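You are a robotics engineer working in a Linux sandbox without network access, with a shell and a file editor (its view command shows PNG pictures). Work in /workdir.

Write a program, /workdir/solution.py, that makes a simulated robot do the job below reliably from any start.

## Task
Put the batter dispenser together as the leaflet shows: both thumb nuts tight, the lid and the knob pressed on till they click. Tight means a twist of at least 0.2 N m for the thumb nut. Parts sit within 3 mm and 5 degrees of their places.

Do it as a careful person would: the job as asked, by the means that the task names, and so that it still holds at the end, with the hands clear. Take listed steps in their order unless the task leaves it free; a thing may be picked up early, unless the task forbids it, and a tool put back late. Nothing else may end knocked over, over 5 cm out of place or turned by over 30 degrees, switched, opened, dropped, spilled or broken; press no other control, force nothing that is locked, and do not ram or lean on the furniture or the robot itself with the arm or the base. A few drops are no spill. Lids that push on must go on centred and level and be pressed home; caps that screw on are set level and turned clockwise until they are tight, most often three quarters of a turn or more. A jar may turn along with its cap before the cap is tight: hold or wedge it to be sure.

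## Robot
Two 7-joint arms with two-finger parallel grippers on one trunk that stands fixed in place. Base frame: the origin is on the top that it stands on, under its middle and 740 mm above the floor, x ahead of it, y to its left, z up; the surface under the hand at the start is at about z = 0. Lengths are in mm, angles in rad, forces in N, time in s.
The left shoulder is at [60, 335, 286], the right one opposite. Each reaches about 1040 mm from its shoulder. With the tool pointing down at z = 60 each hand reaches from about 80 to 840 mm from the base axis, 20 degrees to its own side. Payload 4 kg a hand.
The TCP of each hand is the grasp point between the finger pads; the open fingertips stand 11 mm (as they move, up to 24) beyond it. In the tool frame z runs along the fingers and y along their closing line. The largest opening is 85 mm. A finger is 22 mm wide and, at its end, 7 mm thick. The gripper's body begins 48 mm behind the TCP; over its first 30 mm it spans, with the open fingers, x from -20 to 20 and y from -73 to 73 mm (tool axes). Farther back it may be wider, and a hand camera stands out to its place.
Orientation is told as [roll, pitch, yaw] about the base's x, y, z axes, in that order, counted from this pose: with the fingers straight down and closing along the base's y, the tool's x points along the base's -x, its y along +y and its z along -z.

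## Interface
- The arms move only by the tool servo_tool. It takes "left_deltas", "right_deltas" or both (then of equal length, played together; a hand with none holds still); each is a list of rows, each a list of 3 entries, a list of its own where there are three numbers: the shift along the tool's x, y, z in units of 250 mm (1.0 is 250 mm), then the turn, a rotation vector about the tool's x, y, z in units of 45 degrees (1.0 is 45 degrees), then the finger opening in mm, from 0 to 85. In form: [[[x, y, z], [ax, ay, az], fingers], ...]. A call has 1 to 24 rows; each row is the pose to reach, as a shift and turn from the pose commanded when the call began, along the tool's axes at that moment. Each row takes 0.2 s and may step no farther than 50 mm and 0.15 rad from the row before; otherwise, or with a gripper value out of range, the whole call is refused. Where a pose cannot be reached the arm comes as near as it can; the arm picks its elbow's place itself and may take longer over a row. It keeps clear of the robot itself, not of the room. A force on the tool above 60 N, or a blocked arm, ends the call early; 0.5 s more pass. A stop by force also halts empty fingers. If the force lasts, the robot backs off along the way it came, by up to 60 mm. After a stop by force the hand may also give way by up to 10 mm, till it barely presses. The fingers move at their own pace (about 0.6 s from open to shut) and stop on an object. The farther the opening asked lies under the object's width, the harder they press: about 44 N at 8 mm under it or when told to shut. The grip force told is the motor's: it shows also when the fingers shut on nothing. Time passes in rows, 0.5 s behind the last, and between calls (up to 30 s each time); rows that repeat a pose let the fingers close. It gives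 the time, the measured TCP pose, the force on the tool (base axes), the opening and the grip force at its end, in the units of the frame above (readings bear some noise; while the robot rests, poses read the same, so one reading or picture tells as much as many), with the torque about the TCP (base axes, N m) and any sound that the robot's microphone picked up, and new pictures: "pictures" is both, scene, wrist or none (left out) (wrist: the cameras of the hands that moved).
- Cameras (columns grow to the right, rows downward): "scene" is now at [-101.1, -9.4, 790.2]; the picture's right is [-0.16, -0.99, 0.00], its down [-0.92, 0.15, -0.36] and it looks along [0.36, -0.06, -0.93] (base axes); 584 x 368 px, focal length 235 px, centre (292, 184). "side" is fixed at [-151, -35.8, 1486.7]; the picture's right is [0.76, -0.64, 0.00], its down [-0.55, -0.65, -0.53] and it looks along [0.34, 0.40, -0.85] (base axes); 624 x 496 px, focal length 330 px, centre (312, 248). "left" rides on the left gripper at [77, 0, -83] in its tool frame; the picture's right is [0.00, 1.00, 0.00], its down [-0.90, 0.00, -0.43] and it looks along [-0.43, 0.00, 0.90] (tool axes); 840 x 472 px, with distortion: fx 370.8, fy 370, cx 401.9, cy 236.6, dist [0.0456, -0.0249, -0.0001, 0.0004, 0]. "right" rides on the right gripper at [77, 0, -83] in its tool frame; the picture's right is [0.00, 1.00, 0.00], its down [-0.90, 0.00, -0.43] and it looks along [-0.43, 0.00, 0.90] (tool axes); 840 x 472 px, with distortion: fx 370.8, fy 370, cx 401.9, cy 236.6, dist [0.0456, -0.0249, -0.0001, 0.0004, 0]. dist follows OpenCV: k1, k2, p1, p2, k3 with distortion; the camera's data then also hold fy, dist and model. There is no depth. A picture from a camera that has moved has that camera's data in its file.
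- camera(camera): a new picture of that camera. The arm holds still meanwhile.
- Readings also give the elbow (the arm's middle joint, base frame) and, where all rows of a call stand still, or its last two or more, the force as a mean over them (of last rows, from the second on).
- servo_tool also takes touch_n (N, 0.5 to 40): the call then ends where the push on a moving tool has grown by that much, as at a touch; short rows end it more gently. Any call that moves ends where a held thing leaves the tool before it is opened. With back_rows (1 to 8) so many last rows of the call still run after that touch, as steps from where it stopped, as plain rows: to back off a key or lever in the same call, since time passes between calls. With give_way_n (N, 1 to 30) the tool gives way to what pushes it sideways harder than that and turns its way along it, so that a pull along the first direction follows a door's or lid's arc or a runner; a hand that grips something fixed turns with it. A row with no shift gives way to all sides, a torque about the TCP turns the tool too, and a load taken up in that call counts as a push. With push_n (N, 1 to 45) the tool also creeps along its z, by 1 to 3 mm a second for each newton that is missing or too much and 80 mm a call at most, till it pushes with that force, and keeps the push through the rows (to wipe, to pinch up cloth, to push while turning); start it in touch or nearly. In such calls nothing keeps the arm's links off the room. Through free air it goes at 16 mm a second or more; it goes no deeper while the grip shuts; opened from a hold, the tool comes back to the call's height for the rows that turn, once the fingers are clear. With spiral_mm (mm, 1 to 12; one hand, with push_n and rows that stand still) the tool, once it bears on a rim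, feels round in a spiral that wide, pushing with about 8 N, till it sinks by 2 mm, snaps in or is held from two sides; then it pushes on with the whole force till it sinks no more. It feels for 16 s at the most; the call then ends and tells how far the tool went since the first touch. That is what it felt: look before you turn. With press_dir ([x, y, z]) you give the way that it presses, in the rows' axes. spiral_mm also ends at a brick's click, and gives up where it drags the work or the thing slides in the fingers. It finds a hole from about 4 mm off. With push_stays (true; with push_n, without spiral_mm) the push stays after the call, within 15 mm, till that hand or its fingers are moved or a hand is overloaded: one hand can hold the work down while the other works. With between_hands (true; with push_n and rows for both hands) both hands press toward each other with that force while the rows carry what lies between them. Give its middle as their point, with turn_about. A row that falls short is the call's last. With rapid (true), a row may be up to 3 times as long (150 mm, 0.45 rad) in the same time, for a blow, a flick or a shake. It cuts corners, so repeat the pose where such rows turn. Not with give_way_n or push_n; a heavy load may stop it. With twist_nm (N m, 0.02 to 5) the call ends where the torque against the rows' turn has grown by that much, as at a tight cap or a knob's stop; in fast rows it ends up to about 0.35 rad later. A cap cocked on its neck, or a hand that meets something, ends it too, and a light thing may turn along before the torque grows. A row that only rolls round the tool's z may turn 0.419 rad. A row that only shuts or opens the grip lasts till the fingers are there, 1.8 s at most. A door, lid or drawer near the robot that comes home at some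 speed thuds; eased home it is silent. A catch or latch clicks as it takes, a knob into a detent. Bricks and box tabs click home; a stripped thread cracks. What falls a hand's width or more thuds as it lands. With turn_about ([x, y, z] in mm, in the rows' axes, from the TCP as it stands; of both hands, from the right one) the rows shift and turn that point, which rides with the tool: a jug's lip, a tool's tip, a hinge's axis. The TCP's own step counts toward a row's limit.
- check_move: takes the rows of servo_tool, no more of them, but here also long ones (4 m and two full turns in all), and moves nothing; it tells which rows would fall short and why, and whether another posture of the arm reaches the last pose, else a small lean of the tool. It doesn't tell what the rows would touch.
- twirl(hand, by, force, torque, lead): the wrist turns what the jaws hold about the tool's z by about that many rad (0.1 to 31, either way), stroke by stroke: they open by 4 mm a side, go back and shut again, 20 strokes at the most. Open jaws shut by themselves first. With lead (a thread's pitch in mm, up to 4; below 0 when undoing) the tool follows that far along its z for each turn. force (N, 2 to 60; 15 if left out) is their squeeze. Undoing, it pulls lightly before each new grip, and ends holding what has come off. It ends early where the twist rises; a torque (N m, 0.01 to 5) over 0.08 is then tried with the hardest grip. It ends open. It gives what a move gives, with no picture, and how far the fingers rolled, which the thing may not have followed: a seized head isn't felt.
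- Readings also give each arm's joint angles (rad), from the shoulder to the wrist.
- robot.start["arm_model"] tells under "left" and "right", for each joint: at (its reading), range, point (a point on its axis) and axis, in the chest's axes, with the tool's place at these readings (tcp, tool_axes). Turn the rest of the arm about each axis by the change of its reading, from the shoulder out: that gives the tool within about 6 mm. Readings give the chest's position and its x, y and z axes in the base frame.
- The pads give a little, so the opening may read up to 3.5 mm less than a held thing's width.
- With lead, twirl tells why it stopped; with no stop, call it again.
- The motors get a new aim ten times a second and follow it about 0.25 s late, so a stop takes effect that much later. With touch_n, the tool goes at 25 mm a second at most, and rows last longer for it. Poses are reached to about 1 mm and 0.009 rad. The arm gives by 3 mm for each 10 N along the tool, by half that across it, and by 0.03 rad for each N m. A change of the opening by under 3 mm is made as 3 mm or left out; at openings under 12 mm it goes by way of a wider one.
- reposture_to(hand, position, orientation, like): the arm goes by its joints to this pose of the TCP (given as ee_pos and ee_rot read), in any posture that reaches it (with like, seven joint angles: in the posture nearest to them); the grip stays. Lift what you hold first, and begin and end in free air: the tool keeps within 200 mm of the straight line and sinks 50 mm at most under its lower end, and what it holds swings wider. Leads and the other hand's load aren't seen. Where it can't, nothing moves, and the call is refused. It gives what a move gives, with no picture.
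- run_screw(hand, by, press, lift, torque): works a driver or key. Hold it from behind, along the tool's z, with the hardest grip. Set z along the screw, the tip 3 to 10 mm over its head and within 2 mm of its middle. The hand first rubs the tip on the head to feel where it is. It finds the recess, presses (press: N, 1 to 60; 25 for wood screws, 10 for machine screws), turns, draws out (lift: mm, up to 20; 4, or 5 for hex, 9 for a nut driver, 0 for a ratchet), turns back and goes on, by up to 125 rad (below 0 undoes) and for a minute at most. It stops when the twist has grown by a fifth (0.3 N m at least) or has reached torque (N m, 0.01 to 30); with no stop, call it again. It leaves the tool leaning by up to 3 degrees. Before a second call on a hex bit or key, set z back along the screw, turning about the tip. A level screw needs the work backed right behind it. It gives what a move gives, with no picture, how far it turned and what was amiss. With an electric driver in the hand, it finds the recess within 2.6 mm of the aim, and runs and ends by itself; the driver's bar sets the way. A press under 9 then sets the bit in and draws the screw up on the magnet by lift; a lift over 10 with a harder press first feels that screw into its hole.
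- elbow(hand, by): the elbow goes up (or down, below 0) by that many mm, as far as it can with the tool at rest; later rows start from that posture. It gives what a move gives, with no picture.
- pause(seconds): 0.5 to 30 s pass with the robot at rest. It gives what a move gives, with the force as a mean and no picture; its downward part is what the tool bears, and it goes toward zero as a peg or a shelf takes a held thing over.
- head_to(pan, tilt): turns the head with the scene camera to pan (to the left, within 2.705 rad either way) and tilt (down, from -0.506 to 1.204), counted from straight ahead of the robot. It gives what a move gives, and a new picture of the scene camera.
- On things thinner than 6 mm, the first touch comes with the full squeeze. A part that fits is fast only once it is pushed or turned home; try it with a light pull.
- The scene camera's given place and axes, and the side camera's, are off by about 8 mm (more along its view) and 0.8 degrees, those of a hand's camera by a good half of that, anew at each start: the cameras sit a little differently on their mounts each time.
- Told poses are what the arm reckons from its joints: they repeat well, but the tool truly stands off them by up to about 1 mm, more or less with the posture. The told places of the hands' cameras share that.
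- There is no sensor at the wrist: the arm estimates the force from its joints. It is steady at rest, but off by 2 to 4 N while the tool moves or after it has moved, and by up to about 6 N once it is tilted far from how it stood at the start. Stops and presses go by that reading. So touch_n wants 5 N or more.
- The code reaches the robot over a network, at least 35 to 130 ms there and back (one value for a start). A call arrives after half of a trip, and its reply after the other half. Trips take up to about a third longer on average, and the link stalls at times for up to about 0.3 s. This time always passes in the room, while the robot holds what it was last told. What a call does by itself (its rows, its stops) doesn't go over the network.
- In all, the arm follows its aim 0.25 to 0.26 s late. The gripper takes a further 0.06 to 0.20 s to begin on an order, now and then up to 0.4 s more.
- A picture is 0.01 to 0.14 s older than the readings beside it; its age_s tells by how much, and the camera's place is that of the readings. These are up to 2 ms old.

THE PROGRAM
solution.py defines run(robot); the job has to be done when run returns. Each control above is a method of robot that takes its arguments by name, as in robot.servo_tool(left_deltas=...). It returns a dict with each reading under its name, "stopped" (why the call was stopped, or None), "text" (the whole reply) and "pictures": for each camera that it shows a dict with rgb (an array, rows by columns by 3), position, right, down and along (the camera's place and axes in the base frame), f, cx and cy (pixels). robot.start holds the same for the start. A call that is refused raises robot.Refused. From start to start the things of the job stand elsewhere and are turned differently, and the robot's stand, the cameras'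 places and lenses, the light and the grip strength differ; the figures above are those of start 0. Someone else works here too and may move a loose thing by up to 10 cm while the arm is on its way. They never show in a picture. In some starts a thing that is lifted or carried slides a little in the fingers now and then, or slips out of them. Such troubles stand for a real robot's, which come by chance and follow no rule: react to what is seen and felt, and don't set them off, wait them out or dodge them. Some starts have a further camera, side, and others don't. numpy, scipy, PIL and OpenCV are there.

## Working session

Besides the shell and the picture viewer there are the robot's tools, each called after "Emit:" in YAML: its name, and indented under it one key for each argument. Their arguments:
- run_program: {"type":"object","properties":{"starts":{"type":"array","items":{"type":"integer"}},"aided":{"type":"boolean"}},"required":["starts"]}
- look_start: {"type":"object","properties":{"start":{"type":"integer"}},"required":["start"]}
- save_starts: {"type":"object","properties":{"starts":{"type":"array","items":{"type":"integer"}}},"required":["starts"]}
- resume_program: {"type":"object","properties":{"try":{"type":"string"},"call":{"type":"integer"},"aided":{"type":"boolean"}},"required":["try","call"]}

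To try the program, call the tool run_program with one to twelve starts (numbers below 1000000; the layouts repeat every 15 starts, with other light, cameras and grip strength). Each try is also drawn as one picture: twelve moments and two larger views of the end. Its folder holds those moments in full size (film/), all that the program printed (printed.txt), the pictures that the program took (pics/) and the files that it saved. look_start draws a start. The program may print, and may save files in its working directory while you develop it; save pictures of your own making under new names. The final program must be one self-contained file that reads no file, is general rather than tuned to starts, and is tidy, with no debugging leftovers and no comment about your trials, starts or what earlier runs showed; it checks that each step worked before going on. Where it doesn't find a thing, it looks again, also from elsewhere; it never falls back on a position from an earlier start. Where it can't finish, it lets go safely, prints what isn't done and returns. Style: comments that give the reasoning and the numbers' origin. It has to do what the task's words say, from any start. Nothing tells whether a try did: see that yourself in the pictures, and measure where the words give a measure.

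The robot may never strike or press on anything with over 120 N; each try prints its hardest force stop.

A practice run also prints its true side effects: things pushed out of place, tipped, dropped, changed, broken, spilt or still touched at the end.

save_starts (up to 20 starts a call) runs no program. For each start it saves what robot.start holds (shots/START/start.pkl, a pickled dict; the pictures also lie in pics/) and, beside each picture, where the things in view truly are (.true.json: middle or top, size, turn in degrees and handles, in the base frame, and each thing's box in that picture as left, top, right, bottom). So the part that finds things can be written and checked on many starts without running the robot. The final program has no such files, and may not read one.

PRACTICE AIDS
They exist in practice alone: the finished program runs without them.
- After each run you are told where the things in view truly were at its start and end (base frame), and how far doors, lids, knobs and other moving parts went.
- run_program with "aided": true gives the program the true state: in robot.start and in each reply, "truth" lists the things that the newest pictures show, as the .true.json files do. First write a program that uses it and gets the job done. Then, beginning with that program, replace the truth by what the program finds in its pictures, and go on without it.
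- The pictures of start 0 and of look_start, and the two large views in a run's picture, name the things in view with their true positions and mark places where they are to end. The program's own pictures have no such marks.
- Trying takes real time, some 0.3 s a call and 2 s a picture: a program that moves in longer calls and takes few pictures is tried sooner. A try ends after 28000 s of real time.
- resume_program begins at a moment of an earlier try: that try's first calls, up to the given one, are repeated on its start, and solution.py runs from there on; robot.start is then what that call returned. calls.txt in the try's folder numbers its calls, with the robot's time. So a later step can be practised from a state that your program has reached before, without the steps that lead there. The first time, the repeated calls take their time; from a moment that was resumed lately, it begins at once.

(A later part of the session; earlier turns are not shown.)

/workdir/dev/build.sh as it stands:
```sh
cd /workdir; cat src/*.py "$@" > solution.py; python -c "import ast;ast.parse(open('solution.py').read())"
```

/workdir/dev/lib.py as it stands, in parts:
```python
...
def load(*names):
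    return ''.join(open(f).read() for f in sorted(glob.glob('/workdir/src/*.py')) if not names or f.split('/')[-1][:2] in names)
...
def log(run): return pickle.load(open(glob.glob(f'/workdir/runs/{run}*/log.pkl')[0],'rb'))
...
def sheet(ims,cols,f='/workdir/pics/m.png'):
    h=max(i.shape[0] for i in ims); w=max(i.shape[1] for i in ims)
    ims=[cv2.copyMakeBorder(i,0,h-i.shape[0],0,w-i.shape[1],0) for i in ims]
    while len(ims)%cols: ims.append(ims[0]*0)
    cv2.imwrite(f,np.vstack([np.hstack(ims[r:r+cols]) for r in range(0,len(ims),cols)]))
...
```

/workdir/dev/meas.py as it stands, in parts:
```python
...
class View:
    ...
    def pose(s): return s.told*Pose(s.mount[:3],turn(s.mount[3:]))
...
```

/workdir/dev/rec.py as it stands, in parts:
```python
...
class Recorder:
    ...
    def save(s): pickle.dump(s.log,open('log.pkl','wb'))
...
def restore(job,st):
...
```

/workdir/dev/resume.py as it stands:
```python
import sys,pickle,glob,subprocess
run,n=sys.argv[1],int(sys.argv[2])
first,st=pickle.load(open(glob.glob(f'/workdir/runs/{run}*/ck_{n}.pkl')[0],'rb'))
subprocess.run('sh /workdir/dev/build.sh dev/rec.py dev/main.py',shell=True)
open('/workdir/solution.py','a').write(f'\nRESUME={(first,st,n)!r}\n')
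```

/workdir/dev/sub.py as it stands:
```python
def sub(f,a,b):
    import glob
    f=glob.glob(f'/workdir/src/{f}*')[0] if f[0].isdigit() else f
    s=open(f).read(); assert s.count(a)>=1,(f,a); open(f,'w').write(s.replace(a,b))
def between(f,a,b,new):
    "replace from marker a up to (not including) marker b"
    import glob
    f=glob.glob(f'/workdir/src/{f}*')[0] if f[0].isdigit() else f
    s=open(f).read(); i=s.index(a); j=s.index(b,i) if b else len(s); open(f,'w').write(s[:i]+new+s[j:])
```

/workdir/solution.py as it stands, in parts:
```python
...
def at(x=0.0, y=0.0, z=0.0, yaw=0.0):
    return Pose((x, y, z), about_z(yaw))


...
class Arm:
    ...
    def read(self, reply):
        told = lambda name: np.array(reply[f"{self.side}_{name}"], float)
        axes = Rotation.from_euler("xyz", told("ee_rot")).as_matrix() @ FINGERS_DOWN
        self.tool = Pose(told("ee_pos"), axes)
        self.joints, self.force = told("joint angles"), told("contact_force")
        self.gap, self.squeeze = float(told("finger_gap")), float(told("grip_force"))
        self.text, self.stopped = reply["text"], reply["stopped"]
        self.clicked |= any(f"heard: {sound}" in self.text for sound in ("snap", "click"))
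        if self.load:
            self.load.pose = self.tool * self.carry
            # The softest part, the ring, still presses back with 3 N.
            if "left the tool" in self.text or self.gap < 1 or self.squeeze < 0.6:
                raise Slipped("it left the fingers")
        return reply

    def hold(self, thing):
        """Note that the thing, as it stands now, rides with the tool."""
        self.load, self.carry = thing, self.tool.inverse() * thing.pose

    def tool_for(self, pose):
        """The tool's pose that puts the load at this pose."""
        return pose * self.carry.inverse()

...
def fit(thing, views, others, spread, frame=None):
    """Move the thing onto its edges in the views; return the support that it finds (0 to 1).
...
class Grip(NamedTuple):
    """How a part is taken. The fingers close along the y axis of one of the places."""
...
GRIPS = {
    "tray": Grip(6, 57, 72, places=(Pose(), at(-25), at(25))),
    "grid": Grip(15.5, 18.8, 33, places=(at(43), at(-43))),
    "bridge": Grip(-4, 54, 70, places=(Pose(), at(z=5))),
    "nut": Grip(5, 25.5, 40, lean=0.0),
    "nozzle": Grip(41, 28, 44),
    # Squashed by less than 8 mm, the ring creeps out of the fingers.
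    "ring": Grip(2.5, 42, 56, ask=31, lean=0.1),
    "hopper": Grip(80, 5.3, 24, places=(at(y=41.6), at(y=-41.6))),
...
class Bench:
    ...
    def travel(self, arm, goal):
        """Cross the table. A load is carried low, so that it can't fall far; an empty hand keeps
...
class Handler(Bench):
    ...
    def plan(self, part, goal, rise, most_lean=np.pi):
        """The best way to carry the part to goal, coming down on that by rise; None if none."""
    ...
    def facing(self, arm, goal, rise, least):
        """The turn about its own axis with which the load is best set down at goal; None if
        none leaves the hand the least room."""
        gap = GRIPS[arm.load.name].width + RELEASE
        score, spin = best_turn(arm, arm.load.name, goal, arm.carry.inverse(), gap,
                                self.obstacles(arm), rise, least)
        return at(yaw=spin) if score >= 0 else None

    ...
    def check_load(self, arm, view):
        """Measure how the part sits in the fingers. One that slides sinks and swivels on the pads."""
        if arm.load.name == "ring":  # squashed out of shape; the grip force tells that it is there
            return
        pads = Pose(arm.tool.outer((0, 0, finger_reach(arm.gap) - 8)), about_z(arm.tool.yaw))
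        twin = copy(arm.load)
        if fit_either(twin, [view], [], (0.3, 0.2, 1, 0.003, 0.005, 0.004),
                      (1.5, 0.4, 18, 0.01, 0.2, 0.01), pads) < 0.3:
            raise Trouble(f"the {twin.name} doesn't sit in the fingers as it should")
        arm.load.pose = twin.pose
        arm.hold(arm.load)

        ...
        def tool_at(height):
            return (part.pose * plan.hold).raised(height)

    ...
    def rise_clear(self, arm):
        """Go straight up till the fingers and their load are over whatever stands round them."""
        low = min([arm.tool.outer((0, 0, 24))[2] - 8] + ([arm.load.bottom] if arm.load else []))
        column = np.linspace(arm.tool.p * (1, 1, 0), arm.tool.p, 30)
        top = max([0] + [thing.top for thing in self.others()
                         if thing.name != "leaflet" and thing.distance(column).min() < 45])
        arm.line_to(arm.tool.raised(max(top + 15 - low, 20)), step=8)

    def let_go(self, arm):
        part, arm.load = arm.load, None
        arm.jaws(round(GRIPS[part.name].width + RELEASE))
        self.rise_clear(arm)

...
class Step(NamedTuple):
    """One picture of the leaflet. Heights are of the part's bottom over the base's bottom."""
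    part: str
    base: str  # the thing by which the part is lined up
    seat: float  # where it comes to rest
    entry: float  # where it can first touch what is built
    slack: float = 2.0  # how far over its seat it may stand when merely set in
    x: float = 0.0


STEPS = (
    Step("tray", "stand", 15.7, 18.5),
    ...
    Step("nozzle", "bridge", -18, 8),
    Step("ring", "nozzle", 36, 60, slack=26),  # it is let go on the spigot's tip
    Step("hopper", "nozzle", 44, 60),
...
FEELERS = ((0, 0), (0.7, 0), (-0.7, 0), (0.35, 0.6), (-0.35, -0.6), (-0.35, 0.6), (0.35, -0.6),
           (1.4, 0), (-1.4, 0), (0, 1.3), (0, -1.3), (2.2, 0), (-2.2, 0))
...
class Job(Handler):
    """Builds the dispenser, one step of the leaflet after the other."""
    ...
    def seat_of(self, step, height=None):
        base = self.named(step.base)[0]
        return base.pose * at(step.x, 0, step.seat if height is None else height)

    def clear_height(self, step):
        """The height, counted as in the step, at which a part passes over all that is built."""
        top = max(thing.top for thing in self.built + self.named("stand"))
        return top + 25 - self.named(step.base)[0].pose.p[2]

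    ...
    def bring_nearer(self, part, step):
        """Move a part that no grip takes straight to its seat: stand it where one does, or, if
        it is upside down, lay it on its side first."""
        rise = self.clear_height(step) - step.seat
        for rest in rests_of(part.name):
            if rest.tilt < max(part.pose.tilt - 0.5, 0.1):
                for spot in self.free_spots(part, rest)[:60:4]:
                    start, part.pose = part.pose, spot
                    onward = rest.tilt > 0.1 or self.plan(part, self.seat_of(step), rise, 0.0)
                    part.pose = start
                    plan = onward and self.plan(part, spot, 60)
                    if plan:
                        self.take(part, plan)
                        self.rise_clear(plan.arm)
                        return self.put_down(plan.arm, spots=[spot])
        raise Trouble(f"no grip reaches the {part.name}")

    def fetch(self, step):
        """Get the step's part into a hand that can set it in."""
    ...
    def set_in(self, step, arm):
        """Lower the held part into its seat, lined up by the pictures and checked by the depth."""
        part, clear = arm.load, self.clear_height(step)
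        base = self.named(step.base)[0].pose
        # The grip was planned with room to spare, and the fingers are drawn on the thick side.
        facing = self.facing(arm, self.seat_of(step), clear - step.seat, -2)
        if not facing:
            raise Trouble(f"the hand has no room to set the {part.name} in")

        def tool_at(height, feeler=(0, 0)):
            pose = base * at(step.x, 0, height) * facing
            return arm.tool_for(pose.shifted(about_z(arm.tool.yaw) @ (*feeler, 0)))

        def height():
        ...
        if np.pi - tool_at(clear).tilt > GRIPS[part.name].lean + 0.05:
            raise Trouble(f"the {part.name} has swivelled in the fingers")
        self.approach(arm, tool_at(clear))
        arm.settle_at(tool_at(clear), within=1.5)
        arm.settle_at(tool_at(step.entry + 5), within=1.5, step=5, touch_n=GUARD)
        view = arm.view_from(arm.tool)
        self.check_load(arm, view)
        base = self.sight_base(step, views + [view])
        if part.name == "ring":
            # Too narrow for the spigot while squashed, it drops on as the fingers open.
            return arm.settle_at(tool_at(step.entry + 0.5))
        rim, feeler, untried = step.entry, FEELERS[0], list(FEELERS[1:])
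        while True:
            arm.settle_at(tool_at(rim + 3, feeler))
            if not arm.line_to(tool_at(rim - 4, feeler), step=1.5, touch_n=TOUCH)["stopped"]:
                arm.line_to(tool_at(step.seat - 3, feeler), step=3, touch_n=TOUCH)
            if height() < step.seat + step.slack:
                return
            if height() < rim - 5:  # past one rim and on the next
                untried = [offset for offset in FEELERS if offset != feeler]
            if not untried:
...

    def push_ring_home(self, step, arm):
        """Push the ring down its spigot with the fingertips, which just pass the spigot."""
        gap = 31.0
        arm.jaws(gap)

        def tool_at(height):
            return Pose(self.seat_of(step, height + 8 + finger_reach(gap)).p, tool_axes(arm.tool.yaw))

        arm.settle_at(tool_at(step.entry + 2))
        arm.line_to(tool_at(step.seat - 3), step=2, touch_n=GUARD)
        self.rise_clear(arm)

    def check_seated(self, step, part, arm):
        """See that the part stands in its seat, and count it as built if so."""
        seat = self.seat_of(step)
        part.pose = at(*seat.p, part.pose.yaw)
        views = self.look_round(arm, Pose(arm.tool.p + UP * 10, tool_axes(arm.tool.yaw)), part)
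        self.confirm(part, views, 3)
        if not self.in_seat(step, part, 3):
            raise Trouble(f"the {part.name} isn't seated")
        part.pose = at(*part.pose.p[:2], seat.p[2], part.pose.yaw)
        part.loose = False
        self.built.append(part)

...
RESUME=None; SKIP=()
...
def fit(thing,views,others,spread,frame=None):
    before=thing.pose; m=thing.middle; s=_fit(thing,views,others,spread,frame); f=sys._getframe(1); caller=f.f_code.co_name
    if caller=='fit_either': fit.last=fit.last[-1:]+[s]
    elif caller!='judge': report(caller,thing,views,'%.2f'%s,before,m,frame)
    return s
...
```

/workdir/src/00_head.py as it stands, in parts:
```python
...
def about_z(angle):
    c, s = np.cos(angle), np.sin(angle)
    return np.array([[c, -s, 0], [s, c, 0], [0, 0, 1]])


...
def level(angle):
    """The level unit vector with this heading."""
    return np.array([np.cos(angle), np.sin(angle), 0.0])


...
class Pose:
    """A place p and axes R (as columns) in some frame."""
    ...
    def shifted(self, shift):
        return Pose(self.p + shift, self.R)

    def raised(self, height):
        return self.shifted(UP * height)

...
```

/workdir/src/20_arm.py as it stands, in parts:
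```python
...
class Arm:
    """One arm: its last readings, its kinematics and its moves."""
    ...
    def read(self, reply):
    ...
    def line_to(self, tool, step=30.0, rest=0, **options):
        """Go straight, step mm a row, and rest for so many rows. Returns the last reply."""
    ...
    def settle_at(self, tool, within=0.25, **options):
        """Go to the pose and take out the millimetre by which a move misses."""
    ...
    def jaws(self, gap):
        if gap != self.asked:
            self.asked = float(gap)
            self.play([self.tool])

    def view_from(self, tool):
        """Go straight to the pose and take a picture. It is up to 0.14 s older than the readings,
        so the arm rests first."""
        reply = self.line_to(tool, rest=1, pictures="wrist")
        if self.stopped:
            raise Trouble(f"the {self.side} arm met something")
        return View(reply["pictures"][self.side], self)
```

```bash
cd /workdir && python - <<'EOF'
exec(open('/workdir/dev/lib.py').read())
L=log('018_start10'); ims=[]
for e in L:
    if e['n'] in (128,132,146,147):
        im=cv2.imdecode(e['pic']['png'],1)[...,::-1]
        ims.append(cv2.resize(im[190:430,290:520],None,fx=2,fy=2,interpolation=cv2.INTER_CUBIC))
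        print(e['n'],e['read']['right_ee_pos'],e['read']['right_finger_gap'],e['read']['right_grip_force'],[(t['name'],t['centre'],t['size'],t['tilt'],t['foot_top_z']) for t in e['truth'] if t['name'] in('seal ring','nozzle')])
sheet(ims,4)
EOF
sed -n 1,40p runs/008_start0/printed.txt | cut -c1-200
```

```text
128 [316.9, -196.2, 170.9] 30.0 3.3 [('nozzle', [376.0, -229.0, 90.0], [48.0, 48.0, 60.0], 0, [60.0, 120.0]), ('seal ring', [317.0, -196.0, 148.0], [42.0, 42.0, 8.0], 0, [143.0, 152.0])]
132 [376.4, -229.6, 150.6] 30.0 3.5 [('nozzle', [376.0, -229.0, 90.0], [48.0, 48.0, 60.0], 0, [60.0, 120.0]), ('seal ring', [377.0, -230.0, 127.0], [42.0, 42.0, 8.0], 0, [123.0, 131.0])]
146 [351.4, -188.4, 185.0] 32.5 3.5 [('nozzle', [351.0, -192.0, 138.0], [48.0, 48.0, 60.0], 1, [108.0, 169.0]), ('seal ring', [351.0, -193.0, 158.0], [42.0, 42.0, 8.0], 14, [147.0, 169.0])]
147 [370.5, -277.0, 185.3] 32.0 3.2 [('nozzle', [370.0, -280.0, 139.0], [48.0, 48.0, 60.0], 1, [108.0, 169.0]), ('seal ring', [370.0, -281.0, 159.0], [42.0, 42.0, 8.0], 15, [147.0, 170.0])]
   jump 2.6 s err [0.1 0.1 0.1] [-0.01  0.   -0.02 -0.    0.01  0.   -0.01]
at t 567.3 pos [603.6, 124.1, 23.9] rot [0.002, 0.001, 2.3] F [-0.3, -0.1, 1.8] M [-0.01, -0.2, 0.13] gap 56.1 grip 0.0 q [0.344, 0.939, -0.028, 1.326, 0.024, 0.876, 0.466] stopped None
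grip t 568.3 pos [603.5, 124.2, 23.8] rot [0.002, 0.001, 2.3] F [-0.6, -0.1, 1.5] M [-0.02, -0.22, 0.12] gap 40.5 grip 1.6 q [0.344, 0.939, -0.026, 1.326, 0.024, 0.876, 0.466] stopped None
lifted t 569.9 pos [603.5, 124.2, 69.1] rot [0.002, 0.003, 2.3] F [-1.0, 0.9, 1.1] M [-0.14, -0.18, -0.07] gap 40.5 grip 0.4 q [0.342, 0.873, -0.031, 1.302, 0.026, 0.967, 0.466] stopped None
   jump 2.8 s err [ 0.2  0.3 -0.1] [-0.02 -0.   -0.01 -0.    0.   -0.    0.01]
over t 576.5 pos [369.2, 145.6, 160.5] rot [0.001, 0.002, 2.3] F [-0.1, -0.3, 1.7] M [0.13, -0.07, 0.08] gap 40.5 grip 1.1 q [0.518, 0.316, -0.016, 2.011, 0.002, 0.813, 0.305] stopped None
     truth seal ring [369.0, 145.0, 138.0] [134.0, 142.0] -64.0 0
   NOTE stopped in row 11 (left hand): the force on the tool changed by as much as was asked; the commanded pose now lies on the row's line, as far along as the tool got
down 120.3 t 579.5 pos [368.8, 145.8, 132.9] rot [-0.002, 0.005, 2.3] F [-0.2, 0.1, 3.2] M [0.03, -0.33, 0.16] gap 41.1 grip 6.4 q [0.522, 0.365, -0.016, 2.056, 0.009, 0.714, 0.297] stopped stopped in
     truth seal ring [369.0, 146.0, 113.0] [102.0, 123.0] -62.0 16
   jump 3.1 s err [ 0.16 -0.25  0.5 ] [-0.03 -0.   -0.02 -0.   -0.   -0.    0.01]
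at t 589.2 pos [163.7, 141.7, 103.8] rot [-0.002, -0.001, 2.601] F [-0.4, 1.2, 1.5] M [-0.21, -0.1, 0.25] gap 23.5 grip 0.1 q [1.021, 0.201, -0.049, 2.506, 0.026, 0.438, -0.552] stopped None
grip t 590.4 pos [164.0, 141.6, 104.3] rot [0.002, -0.002, 2.601] F [-1.8, 1.7, 2.1] M [-0.29, -0.45, 0.21] gap 5.3 grip 42.1 q [1.009, 0.199, -0.052, 2.505, 0.017, 0.44, -0.538] stopped None
lifted t 592.2 pos [164.1, 141.4, 149.3] rot [-0.002, -0.002, 2.601] F [0.2, 2.3, -1.5] M [-0.17, -0.06, 0.08] gap 5.3 grip 41.4 q [1.0, 0.054, -0.063, 2.421, 0.007, 0.668, -0.527] stopped None
   jump 2.6 s err [0.36 0.15 0.  ] [ 0.01  0.    0.02 -0.   -0.    0.    0.01]
over t 598.8 pos [390.5, 181.7, 237.9] rot [0.005, 0.001, 2.599] F [-0.4, 0.5, -0.1] M [0.04, -0.16, 0.1] gap 5.3 grip 42.1 q [0.426, 0.204, 0.014, 1.866, -0.009, 1.07, 0.136] stopped None
     truth hopper [368.0, 147.0, 183.0] [133.0, 234.0] -139.0 1
   NOTE stopped in row 12 (left hand): the force on the tool changed by as much as was asked; the commanded pose now lies on the row's line, as far along as the tool got
down 208.0 t 602.1 pos [391.0, 181.8, 208.8] rot [0.003, 0.002, 2.606] F [-1.0, 0.0, -0.5] M [0.06, -0.3, 0.08] gap 5.3 grip 42.1 q [0.424, 0.244, 0.012, 1.92, -0.007, 0.976, 0.127] stopped stopped in
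     truth hopper [370.0, 147.0, 154.0] [104.0, 204.0] -138.0 0
   jump 3.0 s err [ 0.  -0.6  0.7] [-0.01  0.01 -0.03 -0.01  0.02  0.01 -0.01]
at t 611.9 pos [234.1, -229.1, 36.5] rot [0.0, 0.002, 1.499] F [-2.6, 0.2, 1.3] M [0.01, -0.47, 0.1] gap 36.1 grip 0.0 q [1.253, 0.927, -0.026, 1.304, 0.024, 0.909, 0.36] stopped None
grip t 613.1 pos [234.2, -229.0, 36.3] rot [0.0, 0.002, 1.499] F [-2.6, 0.4, 1.3] M [-0.02, -0.46, 0.11] gap 18.7 grip 43.6 q [1.253, 0.927, -0.026, 1.304, 0.024, 0.909, 0.36] stopped None
lifted t 614.7 pos [233.7, -228.7, 81.5] rot [0.0, 0.002, 1.499] F [-0.1, 0.7, 1.2] M [-0.04, -0.07, -0.08] gap 18.7 grip 44.3 q [1.25, 0.862, -0.031, 1.276, 0.028, 1.002, 0.358] stopped None
   jump 3.1 s err [ 0.1 -0.2 -0.8] [ 0.02  0.    0.02 -0.   -0.    0.    0.01]
over t 622.5 pos [369.2, 146.8, 255.0] rot [0.0, -0.002, 2.305] F [-0.5, 0.1, 1.9] M [-0.07, -0.11, 0.15] gap 18.7 grip 44.1 q [0.552, 0.182, 0.023, 1.834, -0.003, 1.127, 0.307] stopped None
     truth strainer [369.0, 147.0, 233.0] [219.0, 247.0] 174.0 0
   NOTE stopped in row 9 (left hand): the force on the tool changed by as much as was asked; the commanded pose now lies on the row's line, as far along as the tool got
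down 190.0 t 625.0 pos [370.0, 145.2, 239.6] rot [0.005, 0.004, 2.304] F [0.7, -0.4, 2.1] M [0.0, 0.03, 0.13] gap 18.7 grip 44.0 q [0.545, 0.199, 0.019, 1.868, -0.01, 1.073, 0.318] stopped stopped in 
     truth strainer [371.0, 148.0, 173.0] [126.0, 219.0] 165.0 44
   jump 2.6 s err [0.1 1.  0.6] [-0.02 -0.   -0.03  0.    0.01 -0.   -0.  ]
at t 633.9 pos [339.8, -74.5, 144.5] rot [-0.003, 0.0, 1.797] F [0.0, 0.2, 2.6] M [-0.04, -0.14, 0.04] gap 29.9 grip 0.1 q [0.941, 0.593, -0.038, 1.592, 0.031, 0.955, 0.353] stopped None
grip t 635.1 pos [340.3, -74.5, 144.3] rot [0.004, -0.002, 1.799] F [1.6, 0.2, 2.3] M [0.02, 0.07, 0.1] gap 7.3 grip 43.2 q [0.934, 0.597, -0.042, 1.585, 0.026, 0.963, 0.36] stopped None
lifted t 636.8 pos [339.9, -74.4, 189.5] rot [0.004, -0.004, 1.799] F [-0.9, 0.2, -1.1] M [-0.02, -0.32, 0.0] gap 7.3 grip 43.2 q [0.93, 0.539, -0.049, 1.522, 0.024, 1.086, 0.36] stopped None
   jump 2.7 s err [ 0.  -0.6 -0.3] [ 0.02 -0.    0.03  0.   -0.   -0.    0.  ]
over t 643.5 pos [369.4, 146.3, 343.2] rot [0.002, -0.002, 2.295] F [-1.2, 0.4, 1.3] M [0.03, -0.35, 0.11] gap 7.3 grip 43.3 q [0.555, 0.119, 0.026, 1.614, -0.003, 1.412, 0.318] stopped None
     truth valve rod [368.0, 147.0, 271.0] [199.0, 343.0] 63.0 0
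   NOTE stopped in row 11 (left hand): the force on the tool changed by as much as was asked; the commanded pose now lies on the row's line, as far along as the tool got
down 253.0 t 646.4 pos [368.6, 144.9, 319.6] rot [0.005, -0.002, 2.304] F [-1.5, -1.0, 3.3] M [-0.12, -0.1, 0.12] gap 7.3 grip 43.4 q [0.552, 0.131, 0.023, 1.677, -0.007, 1.335, 0.311] stopped stopped
   NOTE heard: thud
```

View /workdir/pics/m.png

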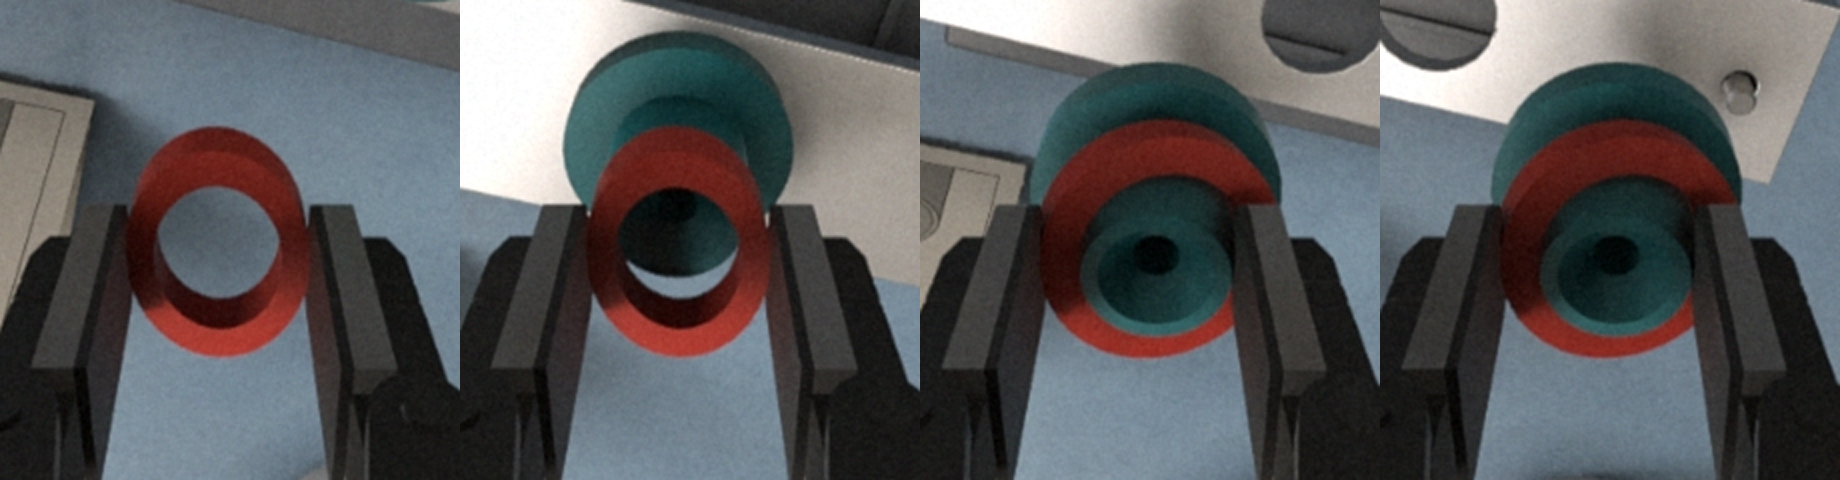

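```bash
cd /workdir && cat > dev/exp6.py <<'EOF'
def run(robot):
    global REC
    REC=r=Recorder(robot); np.set_printoptions(suppress=True,precision=2,linewidth=200)
    arm=Arm(r,'right'); arm.asked=31.0
    def tell(s):
        arm.view_from(arm.tool); T={t['name']:t for t in r.truth}
        print(s,r.n,'tcp',arm.tool.p,'gap',arm.gap,'sq',arm.squeeze,'F',arm.force,'|',*[(T[k]['centre'],T[k]['tilt']) for k in('seal ring','nozzle') if k in T])
    top=arm.tool
    try:
        tell('start')
        for dz in (4,8,12,16,20,26):
            d=arm.line_to(top.raised(-dz),step=1.5,touch_n=7); tell('down %d %s'%(dz,bool(d['stopped'])))
            if d['stopped']: break
        arm.jaws(51); tell('open'); arm.line_to(top.raised(20)); tell('up')
    except Exception: traceback.print_exc()
    r.save()
EOF
sh dev/build.sh dev/rec.py dev/exp6.py
```

```text
(no output)
```

Emit:
resume_program:
  try: "018_start10"
  call: 136
  aided: true

```text
start 10: the program ran to its end; ended at 266 s after 7 calls; force stops 0; side effects: none; picture: runs/019_start10/film.png
truly, at the start (base frame, mm): dispenser stand middle [375.0, -231.0, 48.0], turned 88.0 degrees; drip tray middle [536.0, -187.0, 9.0], turned 138.0 degrees; drip grid middle [476.0, -31.0, 14.0], turned -80.0 degrees; bridge plate middle [332.0, 56.0, 18.0], turned 81.0 degrees; nozzle middle [491.0, -374.0, 30.0], turned 72.0 degrees; seal ring middle [547.0, 150.0, 4.0], turned -142.0 degrees; hopper middle [315.0, -461.0, 50.0], turned 108.0 degrees; strainer middle [457.0, -540.0, 14.0], turned 80.0 degrees; valve rod middle [577.0, -388.0, 72.0], turned 95.0 degrees; spring middle [468.0, -680.0, 16.0], turned -86.0 degrees; thumb nut middle [616.0, -29.0, 9.0], turned -106.0 degrees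; thumb nut middle [446.0, 92.0, 9.0], turned -157.0 degrees; hopper lid middle [246.0, -594.0, 17.0], turned 15.0 degrees; lift knob middle [389.0, -81.0, 14.0], turned 85.0 degrees; drying block middle [581.0, -433.0, 15.0], turned 95.0 degrees; wooden rest middle [332.0, 56.0, 7.0], turned 81.0 degrees
truly, at the end (base frame, mm): dispenser stand middle [375.0, -231.0, 48.0], turned 88.0 degrees; drip tray middle [536.0, -187.0, 9.0], turned 138.0 degrees; drip grid middle [476.0, -31.0, 14.0], turned -80.0 degrees; bridge plate middle [376.0, -230.0, 82.0], turned 88.0 degrees; nozzle middle [376.0, -229.0, 90.0], turned 55.0 degrees; seal ring middle [376.0, -229.0, 100.0], turned 174.0 degrees; hopper middle [315.0, -461.0, 50.0], turned 108.0 degrees; strainer middle [457.0, -540.0, 14.0], turned 80.0 degrees; valve rod middle [577.0, -388.0, 72.0], turned 95.0 degrees; spring middle [468.0, -680.0, 16.0], turned -86.0 degrees; thumb nut middle [616.0, -29.0, 9.0], turned -106.0 degrees; thumb nut middle [446.0, 92.0, 9.0], turned -157.0 degrees; hopper lid middle [246.0, -594.0, 17.0], turned 15.0 degrees; lift knob middle [389.0, -81.0, 14.0], turned 85.0 degrees; drying block middle [581.0, -433.0, 15.0], turned 95.0 degrees; wooden rest middle [332.0, 56.0, 7.0], turned 81.0 degrees
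start 1 tcp [ 376.1 -229.2  145.7] gap 30.5 sq 4.2 F [ 0.7 -0.4  5. ] | ([376.0, -229.0, 124.0], 0) ([376.0, -229.0, 90.0], 0)
down 4 True 3 tcp [ 375.3 -229.3  141.4] gap 30.0 sq 3.5 F [-0.2 -0.1  1.6] | ([376.0, -229.0, 124.0], 0) ([376.0, -229.0, 90.0], 0)
open 5 tcp [ 375.3 -229.3  141.3] gap 50.8 sq 0.1 F [-0.1  0.   1.5] | ([376.0, -229.0, 100.0], 0) ([376.0, -229.0, 90.0], 0)
up 7 tcp [ 375.9 -230.   165.9] gap 50.8 sq 0.0 F [-0.2 -0.1 -2.2] | ([376.0, -229.0, 100.0], 0) ([376.0, -229.0, 90.0], 0)
```

```bash
cd /workdir && cat > dev/exp6.py <<'EOF'
def run(robot):
    global REC
    REC=r=Recorder(robot); np.set_printoptions(suppress=True,precision=2,linewidth=200)
    arm=Arm(r,'right'); arm.asked=51.0
    def tell(s):
        arm.view_from(arm.tool); T={t['name']:t for t in r.truth}
        print(s,r.n,'tcp',arm.tool.p,'gap',arm.gap,'sq',arm.squeeze,'F',arm.force,'|',*[(T[k]['centre'],T[k]['tilt']) for k in('seal ring','nozzle') if k in T])
    top=arm.tool
    try:
        tell('start'); print([t for t in r.truth if t['name']=='seal ring'])
        for dy in (-50,50,0):
            arm.line_to(top.shifted(about_z(top.yaw)@(0,dy,0))); tell('side')
        arm.jaws(36)
        for z in (146,142,138,134,130,126):
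            d=arm.line_to(Pose((*top.p[:2],z),top.R),step=2,touch_n=7); tell('down %d %s'%(z,bool(d['stopped'])))
            if d['stopped']: break
        arm.jaws(51); tell('open'); arm.line_to(top); tell('up')
    except Exception: traceback.print_exc()
    r.save()
EOF
sh dev/build.sh dev/rec.py dev/exp6.py
```

```text
(no output)
```

Emit:
resume_program:
  try: "018_start10"
  call: 138
  aided: true

```text
start 10: the program ran to its end; ended at 291 s after 24 calls; force stops 0; side effects: none; picture: runs/020_start10/film.png
truly, at the start (base frame, mm): dispenser stand middle [375.0, -231.0, 48.0], turned 88.0 degrees; drip tray middle [536.0, -187.0, 9.0], turned 138.0 degrees; drip grid middle [476.0, -31.0, 14.0], turned -80.0 degrees; bridge plate middle [332.0, 56.0, 18.0], turned 81.0 degrees; nozzle middle [491.0, -374.0, 30.0], turned 72.0 degrees; seal ring middle [547.0, 150.0, 4.0], turned -142.0 degrees; hopper middle [315.0, -461.0, 50.0], turned 108.0 degrees; strainer middle [457.0, -540.0, 14.0], turned 80.0 degrees; valve rod middle [577.0, -388.0, 72.0], turned 95.0 degrees; spring middle [468.0, -680.0, 16.0], turned -86.0 degrees; thumb nut middle [616.0, -29.0, 9.0], turned -106.0 degrees; thumb nut middle [446.0, 92.0, 9.0], turned -157.0 degrees; hopper lid middle [246.0, -594.0, 17.0], turned 15.0 degrees; lift knob middle [389.0, -81.0, 14.0], turned 85.0 degrees; drying block middle [581.0, -433.0, 15.0], turned 95.0 degrees; wooden rest middle [332.0, 56.0, 7.0], turned 81.0 degrees
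truly, at the end (base frame, mm): dispenser stand middle [375.0, -231.0, 48.0], turned 88.0 degrees; drip tray middle [536.0, -187.0, 9.0], turned 138.0 degrees; drip grid middle [476.0, -31.0, 14.0], turned -80.0 degrees; bridge plate middle [376.0, -231.0, 82.0], turned 88.0 degrees; nozzle middle [377.0, -232.0, 90.0], turned 57.0 degrees; seal ring middle [377.0, -232.0, 109.0], turned 178.0 degrees; hopper middle [315.0, -461.0, 50.0], turned 108.0 degrees; strainer middle [457.0, -540.0, 14.0], turned 80.0 degrees; valve rod middle [577.0, -388.0, 72.0], turned 95.0 degrees; spring middle [468.0, -680.0, 16.0], turned -86.0 degrees; thumb nut middle [616.0, -29.0, 9.0], turned -106.0 degrees; thumb nut middle [446.0, 92.0, 9.0], turned -157.0 degrees; hopper lid middle [246.0, -594.0, 17.0], turned 15.0 degrees; lift knob middle [389.0, -81.0, 14.0], turned 85.0 degrees; drying block middle [581.0, -433.0, 15.0], turned 95.0 degrees; wooden rest middle [332.0, 56.0, 7.0], turned 81.0 degrees
start 1 tcp [ 375.  -229.5  175.4] gap 51.2 sq 0.1 F [-1.2 -0.4 -1.6] | ([376.0, -231.0, 115.0], 23) ([376.0, -229.0, 90.0], 0)
[{'name': 'seal ring', 'centre': [376.0, -231.0, 115.0], 'size': [42.0, 42.0, 8.0], 'yaw': -179.0, 'tilt': 23, 'foot_top_z': [101.0, 129.0]}]
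side 3 tcp [ 364.  -180.8  174.9] gap 51.2 sq 0.0 F [-0.6 -0.8 -0.3] | ([376.0, -231.0, 115.0], 23) ([376.0, -229.0, 90.0], 0)
side 5 tcp [ 386.5 -278.3  175.1] gap 51.2 sq 0.0 F [-1.5  2.  -0.3] | ([376.0, -231.0, 115.0], 23) ([376.0, -229.0, 90.0], 0)
side 7 tcp [ 375.  -229.4  175.9] gap 51.2 sq 0.1 F [-1.6 -0.9 -0.7] | ([376.0, -231.0, 115.0], 23) ([376.0, -229.0, 90.0], 0)
down 146 False 10 tcp [ 375.4 -229.7  145.6] gap 36.0 sq 0.0 F [-0.9  0.1  2.6] | ([376.0, -231.0, 115.0], 23) ([376.0, -229.0, 90.0], 0)
down 142 False 12 tcp [ 375.  -229.3  142.4] gap 36.0 sq 0.0 F [-0.5  0.   1.2] | ([376.0, -231.0, 115.0], 23) ([376.0, -229.0, 90.0], 0)
down 138 False 14 tcp [ 374.8 -229.4  138.3] gap 36.0 sq 0.1 F [0.1 0.7 1.6] | ([376.0, -231.0, 112.0], 18) ([376.0, -230.0, 90.0], 0)
down 134 False 16 tcp [ 375.  -229.2  133.5] gap 36.0 sq 0.5 F [-0.6  0.8  1.9] | ([376.0, -231.0, 111.0], 15) ([376.0, -231.0, 90.0], 0)
down 130 False 18 tcp [ 375.5 -229.4  131.4] gap 36.5 sq 1.1 F [-2.   1.4  5.8] | ([377.0, -232.0, 109.0], 15) ([377.0, -232.0, 90.0], 0)
down 126 True 20 tcp [ 375.5 -229.6  131.4] gap 36.0 sq 0.1 F [-1.4  1.4  2.7] | ([377.0, -232.0, 110.0], 16) ([377.0, -232.0, 90.0], 1)
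open 22 tcp [ 375.5 -229.6  131.4] gap 51.2 sq 0.1 F [-0.8  1.2  0.8] | ([377.0, -232.0, 109.0], 15) ([377.0, -232.0, 90.0], 0)
up 24 tcp [ 375.1 -229.9  175.3] gap 51.2 sq 0.0 F [-0.9  0.6 -1.2] | ([377.0, -232.0, 109.0], 15) ([377.0, -232.0, 90.0], 0)
```

```bash
cd /workdir && cat > dev/exp6.py <<'EOF'
import os
def run(robot):
    global REC
    REC=r=Recorder(robot); np.set_printoptions(suppress=True,precision=1,linewidth=200)
    arm=Arm(r,'right'); arm.asked=31.0
    def tell(s):
        arm.view_from(arm.tool); T={t['name']:t for t in r.truth}
        print(s,'tcp',arm.tool.p,'gap',arm.gap,'sq',arm.squeeze,'|',*[(T[k]['centre'],T[k]['tilt']) for k in('seal ring',) if k in T])
    rng=np.random.default_rng(int.from_bytes(os.urandom(4),'big')); a=rng.uniform(0,6.28)
    top=Pose((376.2,-229.2,145.5),arm.tool.R).shifted(0.8*level(a)); print('off',0.8*level(a))
    try:
        arm.settle_at(top.raised(1.5)); tell('over')
        arm.jaws(39); tell('eased')
        arm.line_to(top.raised(-4),step=2); tell('down')
        arm.jaws(51); tell('open')
    except Exception: traceback.print_exc()
    r.save()
EOF
sh dev/build.sh dev/rec.py dev/exp6.py
```

```text
(no output)
```

Emit:
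resume_program:
  try: "018_start10"
  call: 132
  aided: true

```text
start 10: the program ran to its end; ended at 266 s after 11 calls; force stops 0; side effects: none; picture: runs/021_start10/film.png
truly, at the start (base frame, mm): dispenser stand middle [375.0, -231.0, 48.0], turned 88.0 degrees; drip tray middle [536.0, -187.0, 9.0], turned 138.0 degrees; drip grid middle [476.0, -31.0, 14.0], turned -80.0 degrees; bridge plate middle [332.0, 56.0, 18.0], turned 81.0 degrees; nozzle middle [491.0, -374.0, 30.0], turned 72.0 degrees; seal ring middle [547.0, 150.0, 4.0], turned -142.0 degrees; hopper middle [315.0, -461.0, 50.0], turned 108.0 degrees; strainer middle [457.0, -540.0, 14.0], turned 80.0 degrees; valve rod middle [577.0, -388.0, 72.0], turned 95.0 degrees; spring middle [468.0, -680.0, 16.0], turned -86.0 degrees; thumb nut middle [616.0, -29.0, 9.0], turned -106.0 degrees; thumb nut middle [446.0, 92.0, 9.0], turned -157.0 degrees; hopper lid middle [246.0, -594.0, 17.0], turned 15.0 degrees; lift knob middle [389.0, -81.0, 14.0], turned 85.0 degrees; drying block middle [581.0, -433.0, 15.0], turned 95.0 degrees; wooden rest middle [332.0, 56.0, 7.0], turned 81.0 degrees
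truly, at the end (base frame, mm): dispenser stand middle [375.0, -231.0, 48.0], turned 88.0 degrees; drip tray middle [536.0, -187.0, 9.0], turned 138.0 degrees; drip grid middle [476.0, -31.0, 14.0], turned -80.0 degrees; bridge plate middle [376.0, -230.0, 82.0], turned 88.0 degrees; nozzle middle [376.0, -229.0, 90.0], turned 55.0 degrees; seal ring middle [376.0, -226.0, 116.0], turned -179.0 degrees; hopper middle [315.0, -461.0, 50.0], turned 108.0 degrees; strainer middle [457.0, -540.0, 14.0], turned 80.0 degrees; valve rod middle [577.0, -388.0, 72.0], turned 95.0 degrees; spring middle [468.0, -680.0, 16.0], turned -86.0 degrees; thumb nut middle [616.0, -29.0, 9.0], turned -106.0 degrees; thumb nut middle [446.0, 92.0, 9.0], turned -157.0 degrees; hopper lid middle [246.0, -594.0, 17.0], turned 15.0 degrees; lift knob middle [389.0, -81.0, 14.0], turned 85.0 degrees; drying block middle [581.0, -433.0, 15.0], turned 95.0 degrees; wooden rest middle [332.0, 56.0, 7.0], turned 81.0 degrees
off [-0.8  0.2  0. ]
over tcp [ 375.7 -228.8  147.3] gap 30.0 sq 3.5 | ([376.0, -229.0, 124.0], 0)
eased tcp [ 375.6 -228.9  146.2] gap 38.8 sq 0.0 | ([376.0, -226.0, 116.0], 30)
down tcp [ 375.  -228.7  141.9] gap 38.8 sq 0.0 | ([376.0, -226.0, 116.0], 30)
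open tcp [ 375.  -228.7  141.9] gap 50.8 sq 0.0 | ([376.0, -226.0, 116.0], 30)
```

Emit:
resume_program:
  try: "018_start10"
  call: 132
  aided: true

```text
start 10: the program ran to its end; ended at 266 s after 11 calls; force stops 0; side effects: none; picture: runs/022_start10/film.png
truly, at the start (base frame, mm): dispenser stand middle [375.0, -231.0, 48.0], turned 88.0 degrees; drip tray middle [536.0, -187.0, 9.0], turned 138.0 degrees; drip grid middle [476.0, -31.0, 14.0], turned -80.0 degrees; bridge plate middle [332.0, 56.0, 18.0], turned 81.0 degrees; nozzle middle [491.0, -374.0, 30.0], turned 72.0 degrees; seal ring middle [547.0, 150.0, 4.0], turned -142.0 degrees; hopper middle [315.0, -461.0, 50.0], turned 108.0 degrees; strainer middle [457.0, -540.0, 14.0], turned 80.0 degrees; valve rod middle [577.0, -388.0, 72.0], turned 95.0 degrees; spring middle [468.0, -680.0, 16.0], turned -86.0 degrees; thumb nut middle [616.0, -29.0, 9.0], turned -106.0 degrees; thumb nut middle [446.0, 92.0, 9.0], turned -157.0 degrees; hopper lid middle [246.0, -594.0, 17.0], turned 15.0 degrees; lift knob middle [389.0, -81.0, 14.0], turned 85.0 degrees; drying block middle [581.0, -433.0, 15.0], turned 95.0 degrees; wooden rest middle [332.0, 56.0, 7.0], turned 81.0 degrees
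truly, at the end (base frame, mm): dispenser stand middle [375.0, -231.0, 48.0], turned 88.0 degrees; drip tray middle [536.0, -187.0, 9.0], turned 138.0 degrees; drip grid middle [476.0, -31.0, 14.0], turned -80.0 degrees; bridge plate middle [376.0, -230.0, 82.0], turned 88.0 degrees; nozzle middle [376.0, -229.0, 90.0], turned 56.0 degrees; seal ring middle [377.0, -232.0, 117.0], turned -177.0 degrees; hopper middle [315.0, -461.0, 50.0], turned 108.0 degrees; strainer middle [457.0, -540.0, 14.0], turned 80.0 degrees; valve rod middle [577.0, -388.0, 72.0], turned 95.0 degrees; spring middle [468.0, -680.0, 16.0], turned -86.0 degrees; thumb nut middle [616.0, -29.0, 9.0], turned -106.0 degrees; thumb nut middle [446.0, 92.0, 9.0], turned -157.0 degrees; hopper lid middle [246.0, -594.0, 17.0], turned 15.0 degrees; lift knob middle [389.0, -81.0, 14.0], turned 85.0 degrees; drying block middle [581.0, -433.0, 15.0], turned 95.0 degrees; wooden rest middle [332.0, 56.0, 7.0], turned 81.0 degrees
off [-0.6 -0.6  0. ]
over tcp [ 375.7 -229.6  147.2] gap 30.5 sq 3.9 | ([376.0, -230.0, 124.0], 0)
eased tcp [ 375.9 -229.7  146.1] gap 39.2 sq 0.1 | ([377.0, -232.0, 117.0], 29)
down tcp [ 375.9 -229.6  142.3] gap 39.2 sq 0.0 | ([377.0, -232.0, 117.0], 29)
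open tcp [ 375.9 -229.6  142.2] gap 51.2 sq 0.1 | ([377.0, -232.0, 117.0], 29)
```

Emit:
resume_program:
  try: "018_start10"
  call: 132
  aided: true

```text
start 10: the program ran to its end; ended at 266 s after 11 calls; force stops 0; side effects: none; picture: runs/023_start10/film.png
truly, at the start (base frame, mm): dispenser stand middle [375.0, -231.0, 48.0], turned 88.0 degrees; drip tray middle [536.0, -187.0, 9.0], turned 138.0 degrees; drip grid middle [476.0, -31.0, 14.0], turned -80.0 degrees; bridge plate middle [332.0, 56.0, 18.0], turned 81.0 degrees; nozzle middle [491.0, -374.0, 30.0], turned 72.0 degrees; seal ring middle [547.0, 150.0, 4.0], turned -142.0 degrees; hopper middle [315.0, -461.0, 50.0], turned 108.0 degrees; strainer middle [457.0, -540.0, 14.0], turned 80.0 degrees; valve rod middle [577.0, -388.0, 72.0], turned 95.0 degrees; spring middle [468.0, -680.0, 16.0], turned -86.0 degrees; thumb nut middle [616.0, -29.0, 9.0], turned -106.0 degrees; thumb nut middle [446.0, 92.0, 9.0], turned -157.0 degrees; hopper lid middle [246.0, -594.0, 17.0], turned 15.0 degrees; lift knob middle [389.0, -81.0, 14.0], turned 85.0 degrees; drying block middle [581.0, -433.0, 15.0], turned 95.0 degrees; wooden rest middle [332.0, 56.0, 7.0], turned 81.0 degrees
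truly, at the end (base frame, mm): dispenser stand middle [375.0, -231.0, 48.0], turned 88.0 degrees; drip tray middle [536.0, -187.0, 9.0], turned 138.0 degrees; drip grid middle [476.0, -31.0, 14.0], turned -80.0 degrees; bridge plate middle [376.0, -230.0, 82.0], turned 88.0 degrees; nozzle middle [376.0, -229.0, 90.0], turned 55.0 degrees; seal ring middle [377.0, -226.0, 117.0], turned 179.0 degrees; hopper middle [315.0, -461.0, 50.0], turned 108.0 degrees; strainer middle [457.0, -540.0, 14.0], turned 80.0 degrees; valve rod middle [577.0, -388.0, 72.0], turned 95.0 degrees; spring middle [468.0, -680.0, 16.0], turned -86.0 degrees; thumb nut middle [616.0, -29.0, 9.0], turned -106.0 degrees; thumb nut middle [446.0, 92.0, 9.0], turned -157.0 degrees; hopper lid middle [246.0, -594.0, 17.0], turned 15.0 degrees; lift knob middle [389.0, -81.0, 14.0], turned 85.0 degrees; drying block middle [581.0, -433.0, 15.0], turned 95.0 degrees; wooden rest middle [332.0, 56.0, 7.0], turned 81.0 degrees
off [0.5 0.6 0. ]
over tcp [ 376.7 -228.2  147.3] gap 30.5 sq 4.7 | ([377.0, -228.0, 124.0], 0)
eased tcp [ 376.9 -228.2  146.2] gap 39.2 sq 0.0 | ([377.0, -226.0, 117.0], 30)
down tcp [ 377.1 -228.3  141.9] gap 39.2 sq 0.1 | ([377.0, -226.0, 117.0], 30)
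open tcp [ 377.1 -228.3  141.9] gap 51.2 sq 0.0 | ([377.0, -226.0, 117.0], 30)
```

```bash
cd /workdir && cat > dev/exp6.py <<'EOF'
import os
def run(robot):
    global REC
    REC=r=Recorder(robot); np.set_printoptions(suppress=True,precision=1,linewidth=200)
    job=r.job=Job(r); first,st,_=RESUME; restore(job,st); arm=job.busy
    def tell(s):
        arm.view_from(arm.tool); T={t['name']:t for t in r.truth}
        print(s,r.n,'tcp',arm.tool.p,'gap',arm.gap,'sq',arm.squeeze,'|',*[(T[k]['centre'],T[k]['tilt']) for k in('seal ring',) if k in T])
    GRIPS['ring']=Grip(4,11.4,24,places=(at(y=15.3),at(y=-15.3)),lean=0.1)
    step=Step('ring','nozzle',58,60)
    try:
        try: job.fetch(step)
        except Trouble as e: print(e)
        tell('gripped'); job.rise_clear(arm); tell('up')
        part=arm.load; facing=job.facing(arm,job.seat_of(step),20,-2)
        goal=lambda h:arm.tool_for(job.seat_of(step,h)*facing)
        job.travel(arm,goal(90)); tell('there')
        twin=copy(part); print(fit(twin,[arm.view_from(arm.tool)],[],(2,2,2,.1,.1,0)),twin.pose.p-part.pose.p,np.degrees(twin.pose.tilt)); arm.load.pose=twin.pose; arm.hold(part)
        arm.settle_at(goal(64)); tell('over')
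        arm.settle_at(goal(57.5)); tell('down')
        job.let_go(arm); tell('open')
    except Exception: traceback.print_exc()
    r.save()
EOF
sh dev/build.sh dev/rec.py dev/exp6.py; python - <<'EOF'
import pickle
first,st=pickle.load(open('/workdir/runs/018_start10/ck_112.pkl','rb'))
open('/workdir/solution.py','a').write(f'\nRESUME={(first,st,112)!r}\n')
EOF
```

```text
(no output)
```

Emit:
resume_program:
  try: "018_start10"
  call: 112
  aided: true

```text
start 10: the program ran to its end; ended at 266 s after 33 calls; force stops 0; side effects: none; picture: runs/024_start10/film.png
truly, at the start (base frame, mm): dispenser stand middle [375.0, -231.0, 48.0], turned 88.0 degrees; drip tray middle [536.0, -187.0, 9.0], turned 138.0 degrees; drip grid middle [476.0, -31.0, 14.0], turned -80.0 degrees; bridge plate middle [332.0, 56.0, 18.0], turned 81.0 degrees; nozzle middle [491.0, -374.0, 30.0], turned 72.0 degrees; seal ring middle [547.0, 150.0, 4.0], turned -142.0 degrees; hopper middle [315.0, -461.0, 50.0], turned 108.0 degrees; strainer middle [457.0, -540.0, 14.0], turned 80.0 degrees; valve rod middle [577.0, -388.0, 72.0], turned 95.0 degrees; spring middle [468.0, -680.0, 16.0], turned -86.0 degrees; thumb nut middle [616.0, -29.0, 9.0], turned -106.0 degrees; thumb nut middle [446.0, 92.0, 9.0], turned -157.0 degrees; hopper lid middle [246.0, -594.0, 17.0], turned 15.0 degrees; lift knob middle [389.0, -81.0, 14.0], turned 85.0 degrees; drying block middle [581.0, -433.0, 15.0], turned 95.0 degrees; wooden rest middle [332.0, 56.0, 7.0], turned 81.0 degrees
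truly, at the end (base frame, mm): dispenser stand middle [375.0, -231.0, 48.0], turned 88.0 degrees; drip tray middle [536.0, -187.0, 9.0], turned 138.0 degrees; drip grid middle [476.0, -31.0, 14.0], turned -80.0 degrees; bridge plate middle [376.0, -230.0, 82.0], turned 88.0 degrees; nozzle middle [376.0, -229.0, 90.0], turned 56.0 degrees; seal ring middle [376.0, -229.0, 100.0], turned 175.0 degrees; hopper middle [315.0, -461.0, 50.0], turned 108.0 degrees; strainer middle [457.0, -540.0, 14.0], turned 80.0 degrees; valve rod middle [577.0, -388.0, 72.0], turned 95.0 degrees; spring middle [468.0, -680.0, 16.0], turned -86.0 degrees; thumb nut middle [616.0, -29.0, 9.0], turned -106.0 degrees; thumb nut middle [446.0, 92.0, 9.0], turned -157.0 degrees; hopper lid middle [246.0, -594.0, 17.0], turned 15.0 degrees; lift knob middle [389.0, -81.0, 14.0], turned 85.0 degrees; drying block middle [581.0, -433.0, 15.0], turned 95.0 degrees; wooden rest middle [332.0, 56.0, 7.0], turned 81.0 degrees
gripped 13 tcp [558.4 139.4  28.3] gap 10.5 sq 36.3 | ([548.0, 150.0, 5.0], 1)
up 15 tcp [558.3 139.8  48.5] gap 10.5 sq 35.7 | ([548.0, 151.0, 25.0], 1)
there 19 tcp [ 379.4 -244.3  177.8] gap 10.5 sq 36.3 | ([376.0, -229.0, 154.0], 1)
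0.8240898879703229 [-0.4  0.2  0.3] 1.616763239704185
over 25 tcp [ 379.8 -244.4  152.6] gap 10.5 sq 35.1 | ([377.0, -230.0, 129.0], 1)
down 30 tcp [ 378.9 -243.8  145.7] gap 10.5 sq 35.9 | ([376.0, -229.0, 122.0], 1)
open 33 tcp [ 379.5 -244.1  172.7] gap 19.5 sq 0.0 | ([376.0, -229.0, 100.0], 0)
```

```bash
cd /workdir && cat > /tmp/e.py <<'EOF'
exec(open('/workdir/dev/sub.py').read())
sub('45','''    # Squashed by less than 8 mm, the ring creeps out of the fingers.
    "ring": Grip(2.5, 42, 56, ask=31, lean=0.1),''','''    # The ring is taken by its wall, so that it stays round.
    "ring": Grip(4, 11, 24, places=(at(y=15.4), at(y=-15.4)), lean=0.1),''')
sub('55','''        if arm.load.name == "ring":  # squashed out of shape; the grip force tells that it is there
            return
''','')
sub('20','''            # The softest part, the ring, still presses back with 3 N.
''','')
sub('60','''    x: float = 0.0

''','''    x: float = 0.0
    drop: float = 0.0  # how far over its seat it is let go

''')
sub('60','''    Step("ring", "nozzle", 36, 60, slack=26),  # it is let go on the spigot's tip''','''    # The finger inside the ring has to stop short of the spigot's tip.
    Step("ring", "nozzle", 36, 60, drop=21.5),''')
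sub('60','''    def clear_height(self''','''    def goal_of(self, step):
        """Where the hand has to bring the part."""
        return self.seat_of(step).raised(step.drop)

    def clear_height(self''')
sub('60','self.plan(part, self.seat_of(step), rise','self.plan(part, self.goal_of(step), rise')
sub('60','self.facing(arm, self.seat_of(step), clear - step.seat, -2)','self.facing(arm, self.goal_of(step), clear - step.seat, -2)')
sub('60','''        if part.name == "ring":
            # Too narrow for the spigot while squashed, it drops on as the fingers open.
            return arm.settle_at(tool_at(step.entry + 0.5))
''','''        if step.drop:
            arm.settle_at(tool_at(rim + 3))
            return arm.settle_at(tool_at(step.seat + step.drop), within=0.4)
''')
sub('60','''        rim, feeler, untried = step.entry, FEELERS[0], list(FEELERS[1:])
''','')
sub('60','''        if step.drop:''','''        rim, feeler, untried = step.entry, FEELERS[0], list(FEELERS[1:])
        if step.drop:''')
between('60','    def push_ring_home','    def check_seated','')
sub('60','''        if part.name == "ring":
            self.push_ring_home(step, arm)
''','')
EOF
python /tmp/e.py; python dev/resume.py 018_start10 112; echo "SKIP=()" >> solution.py
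```

```text
(no output)
```

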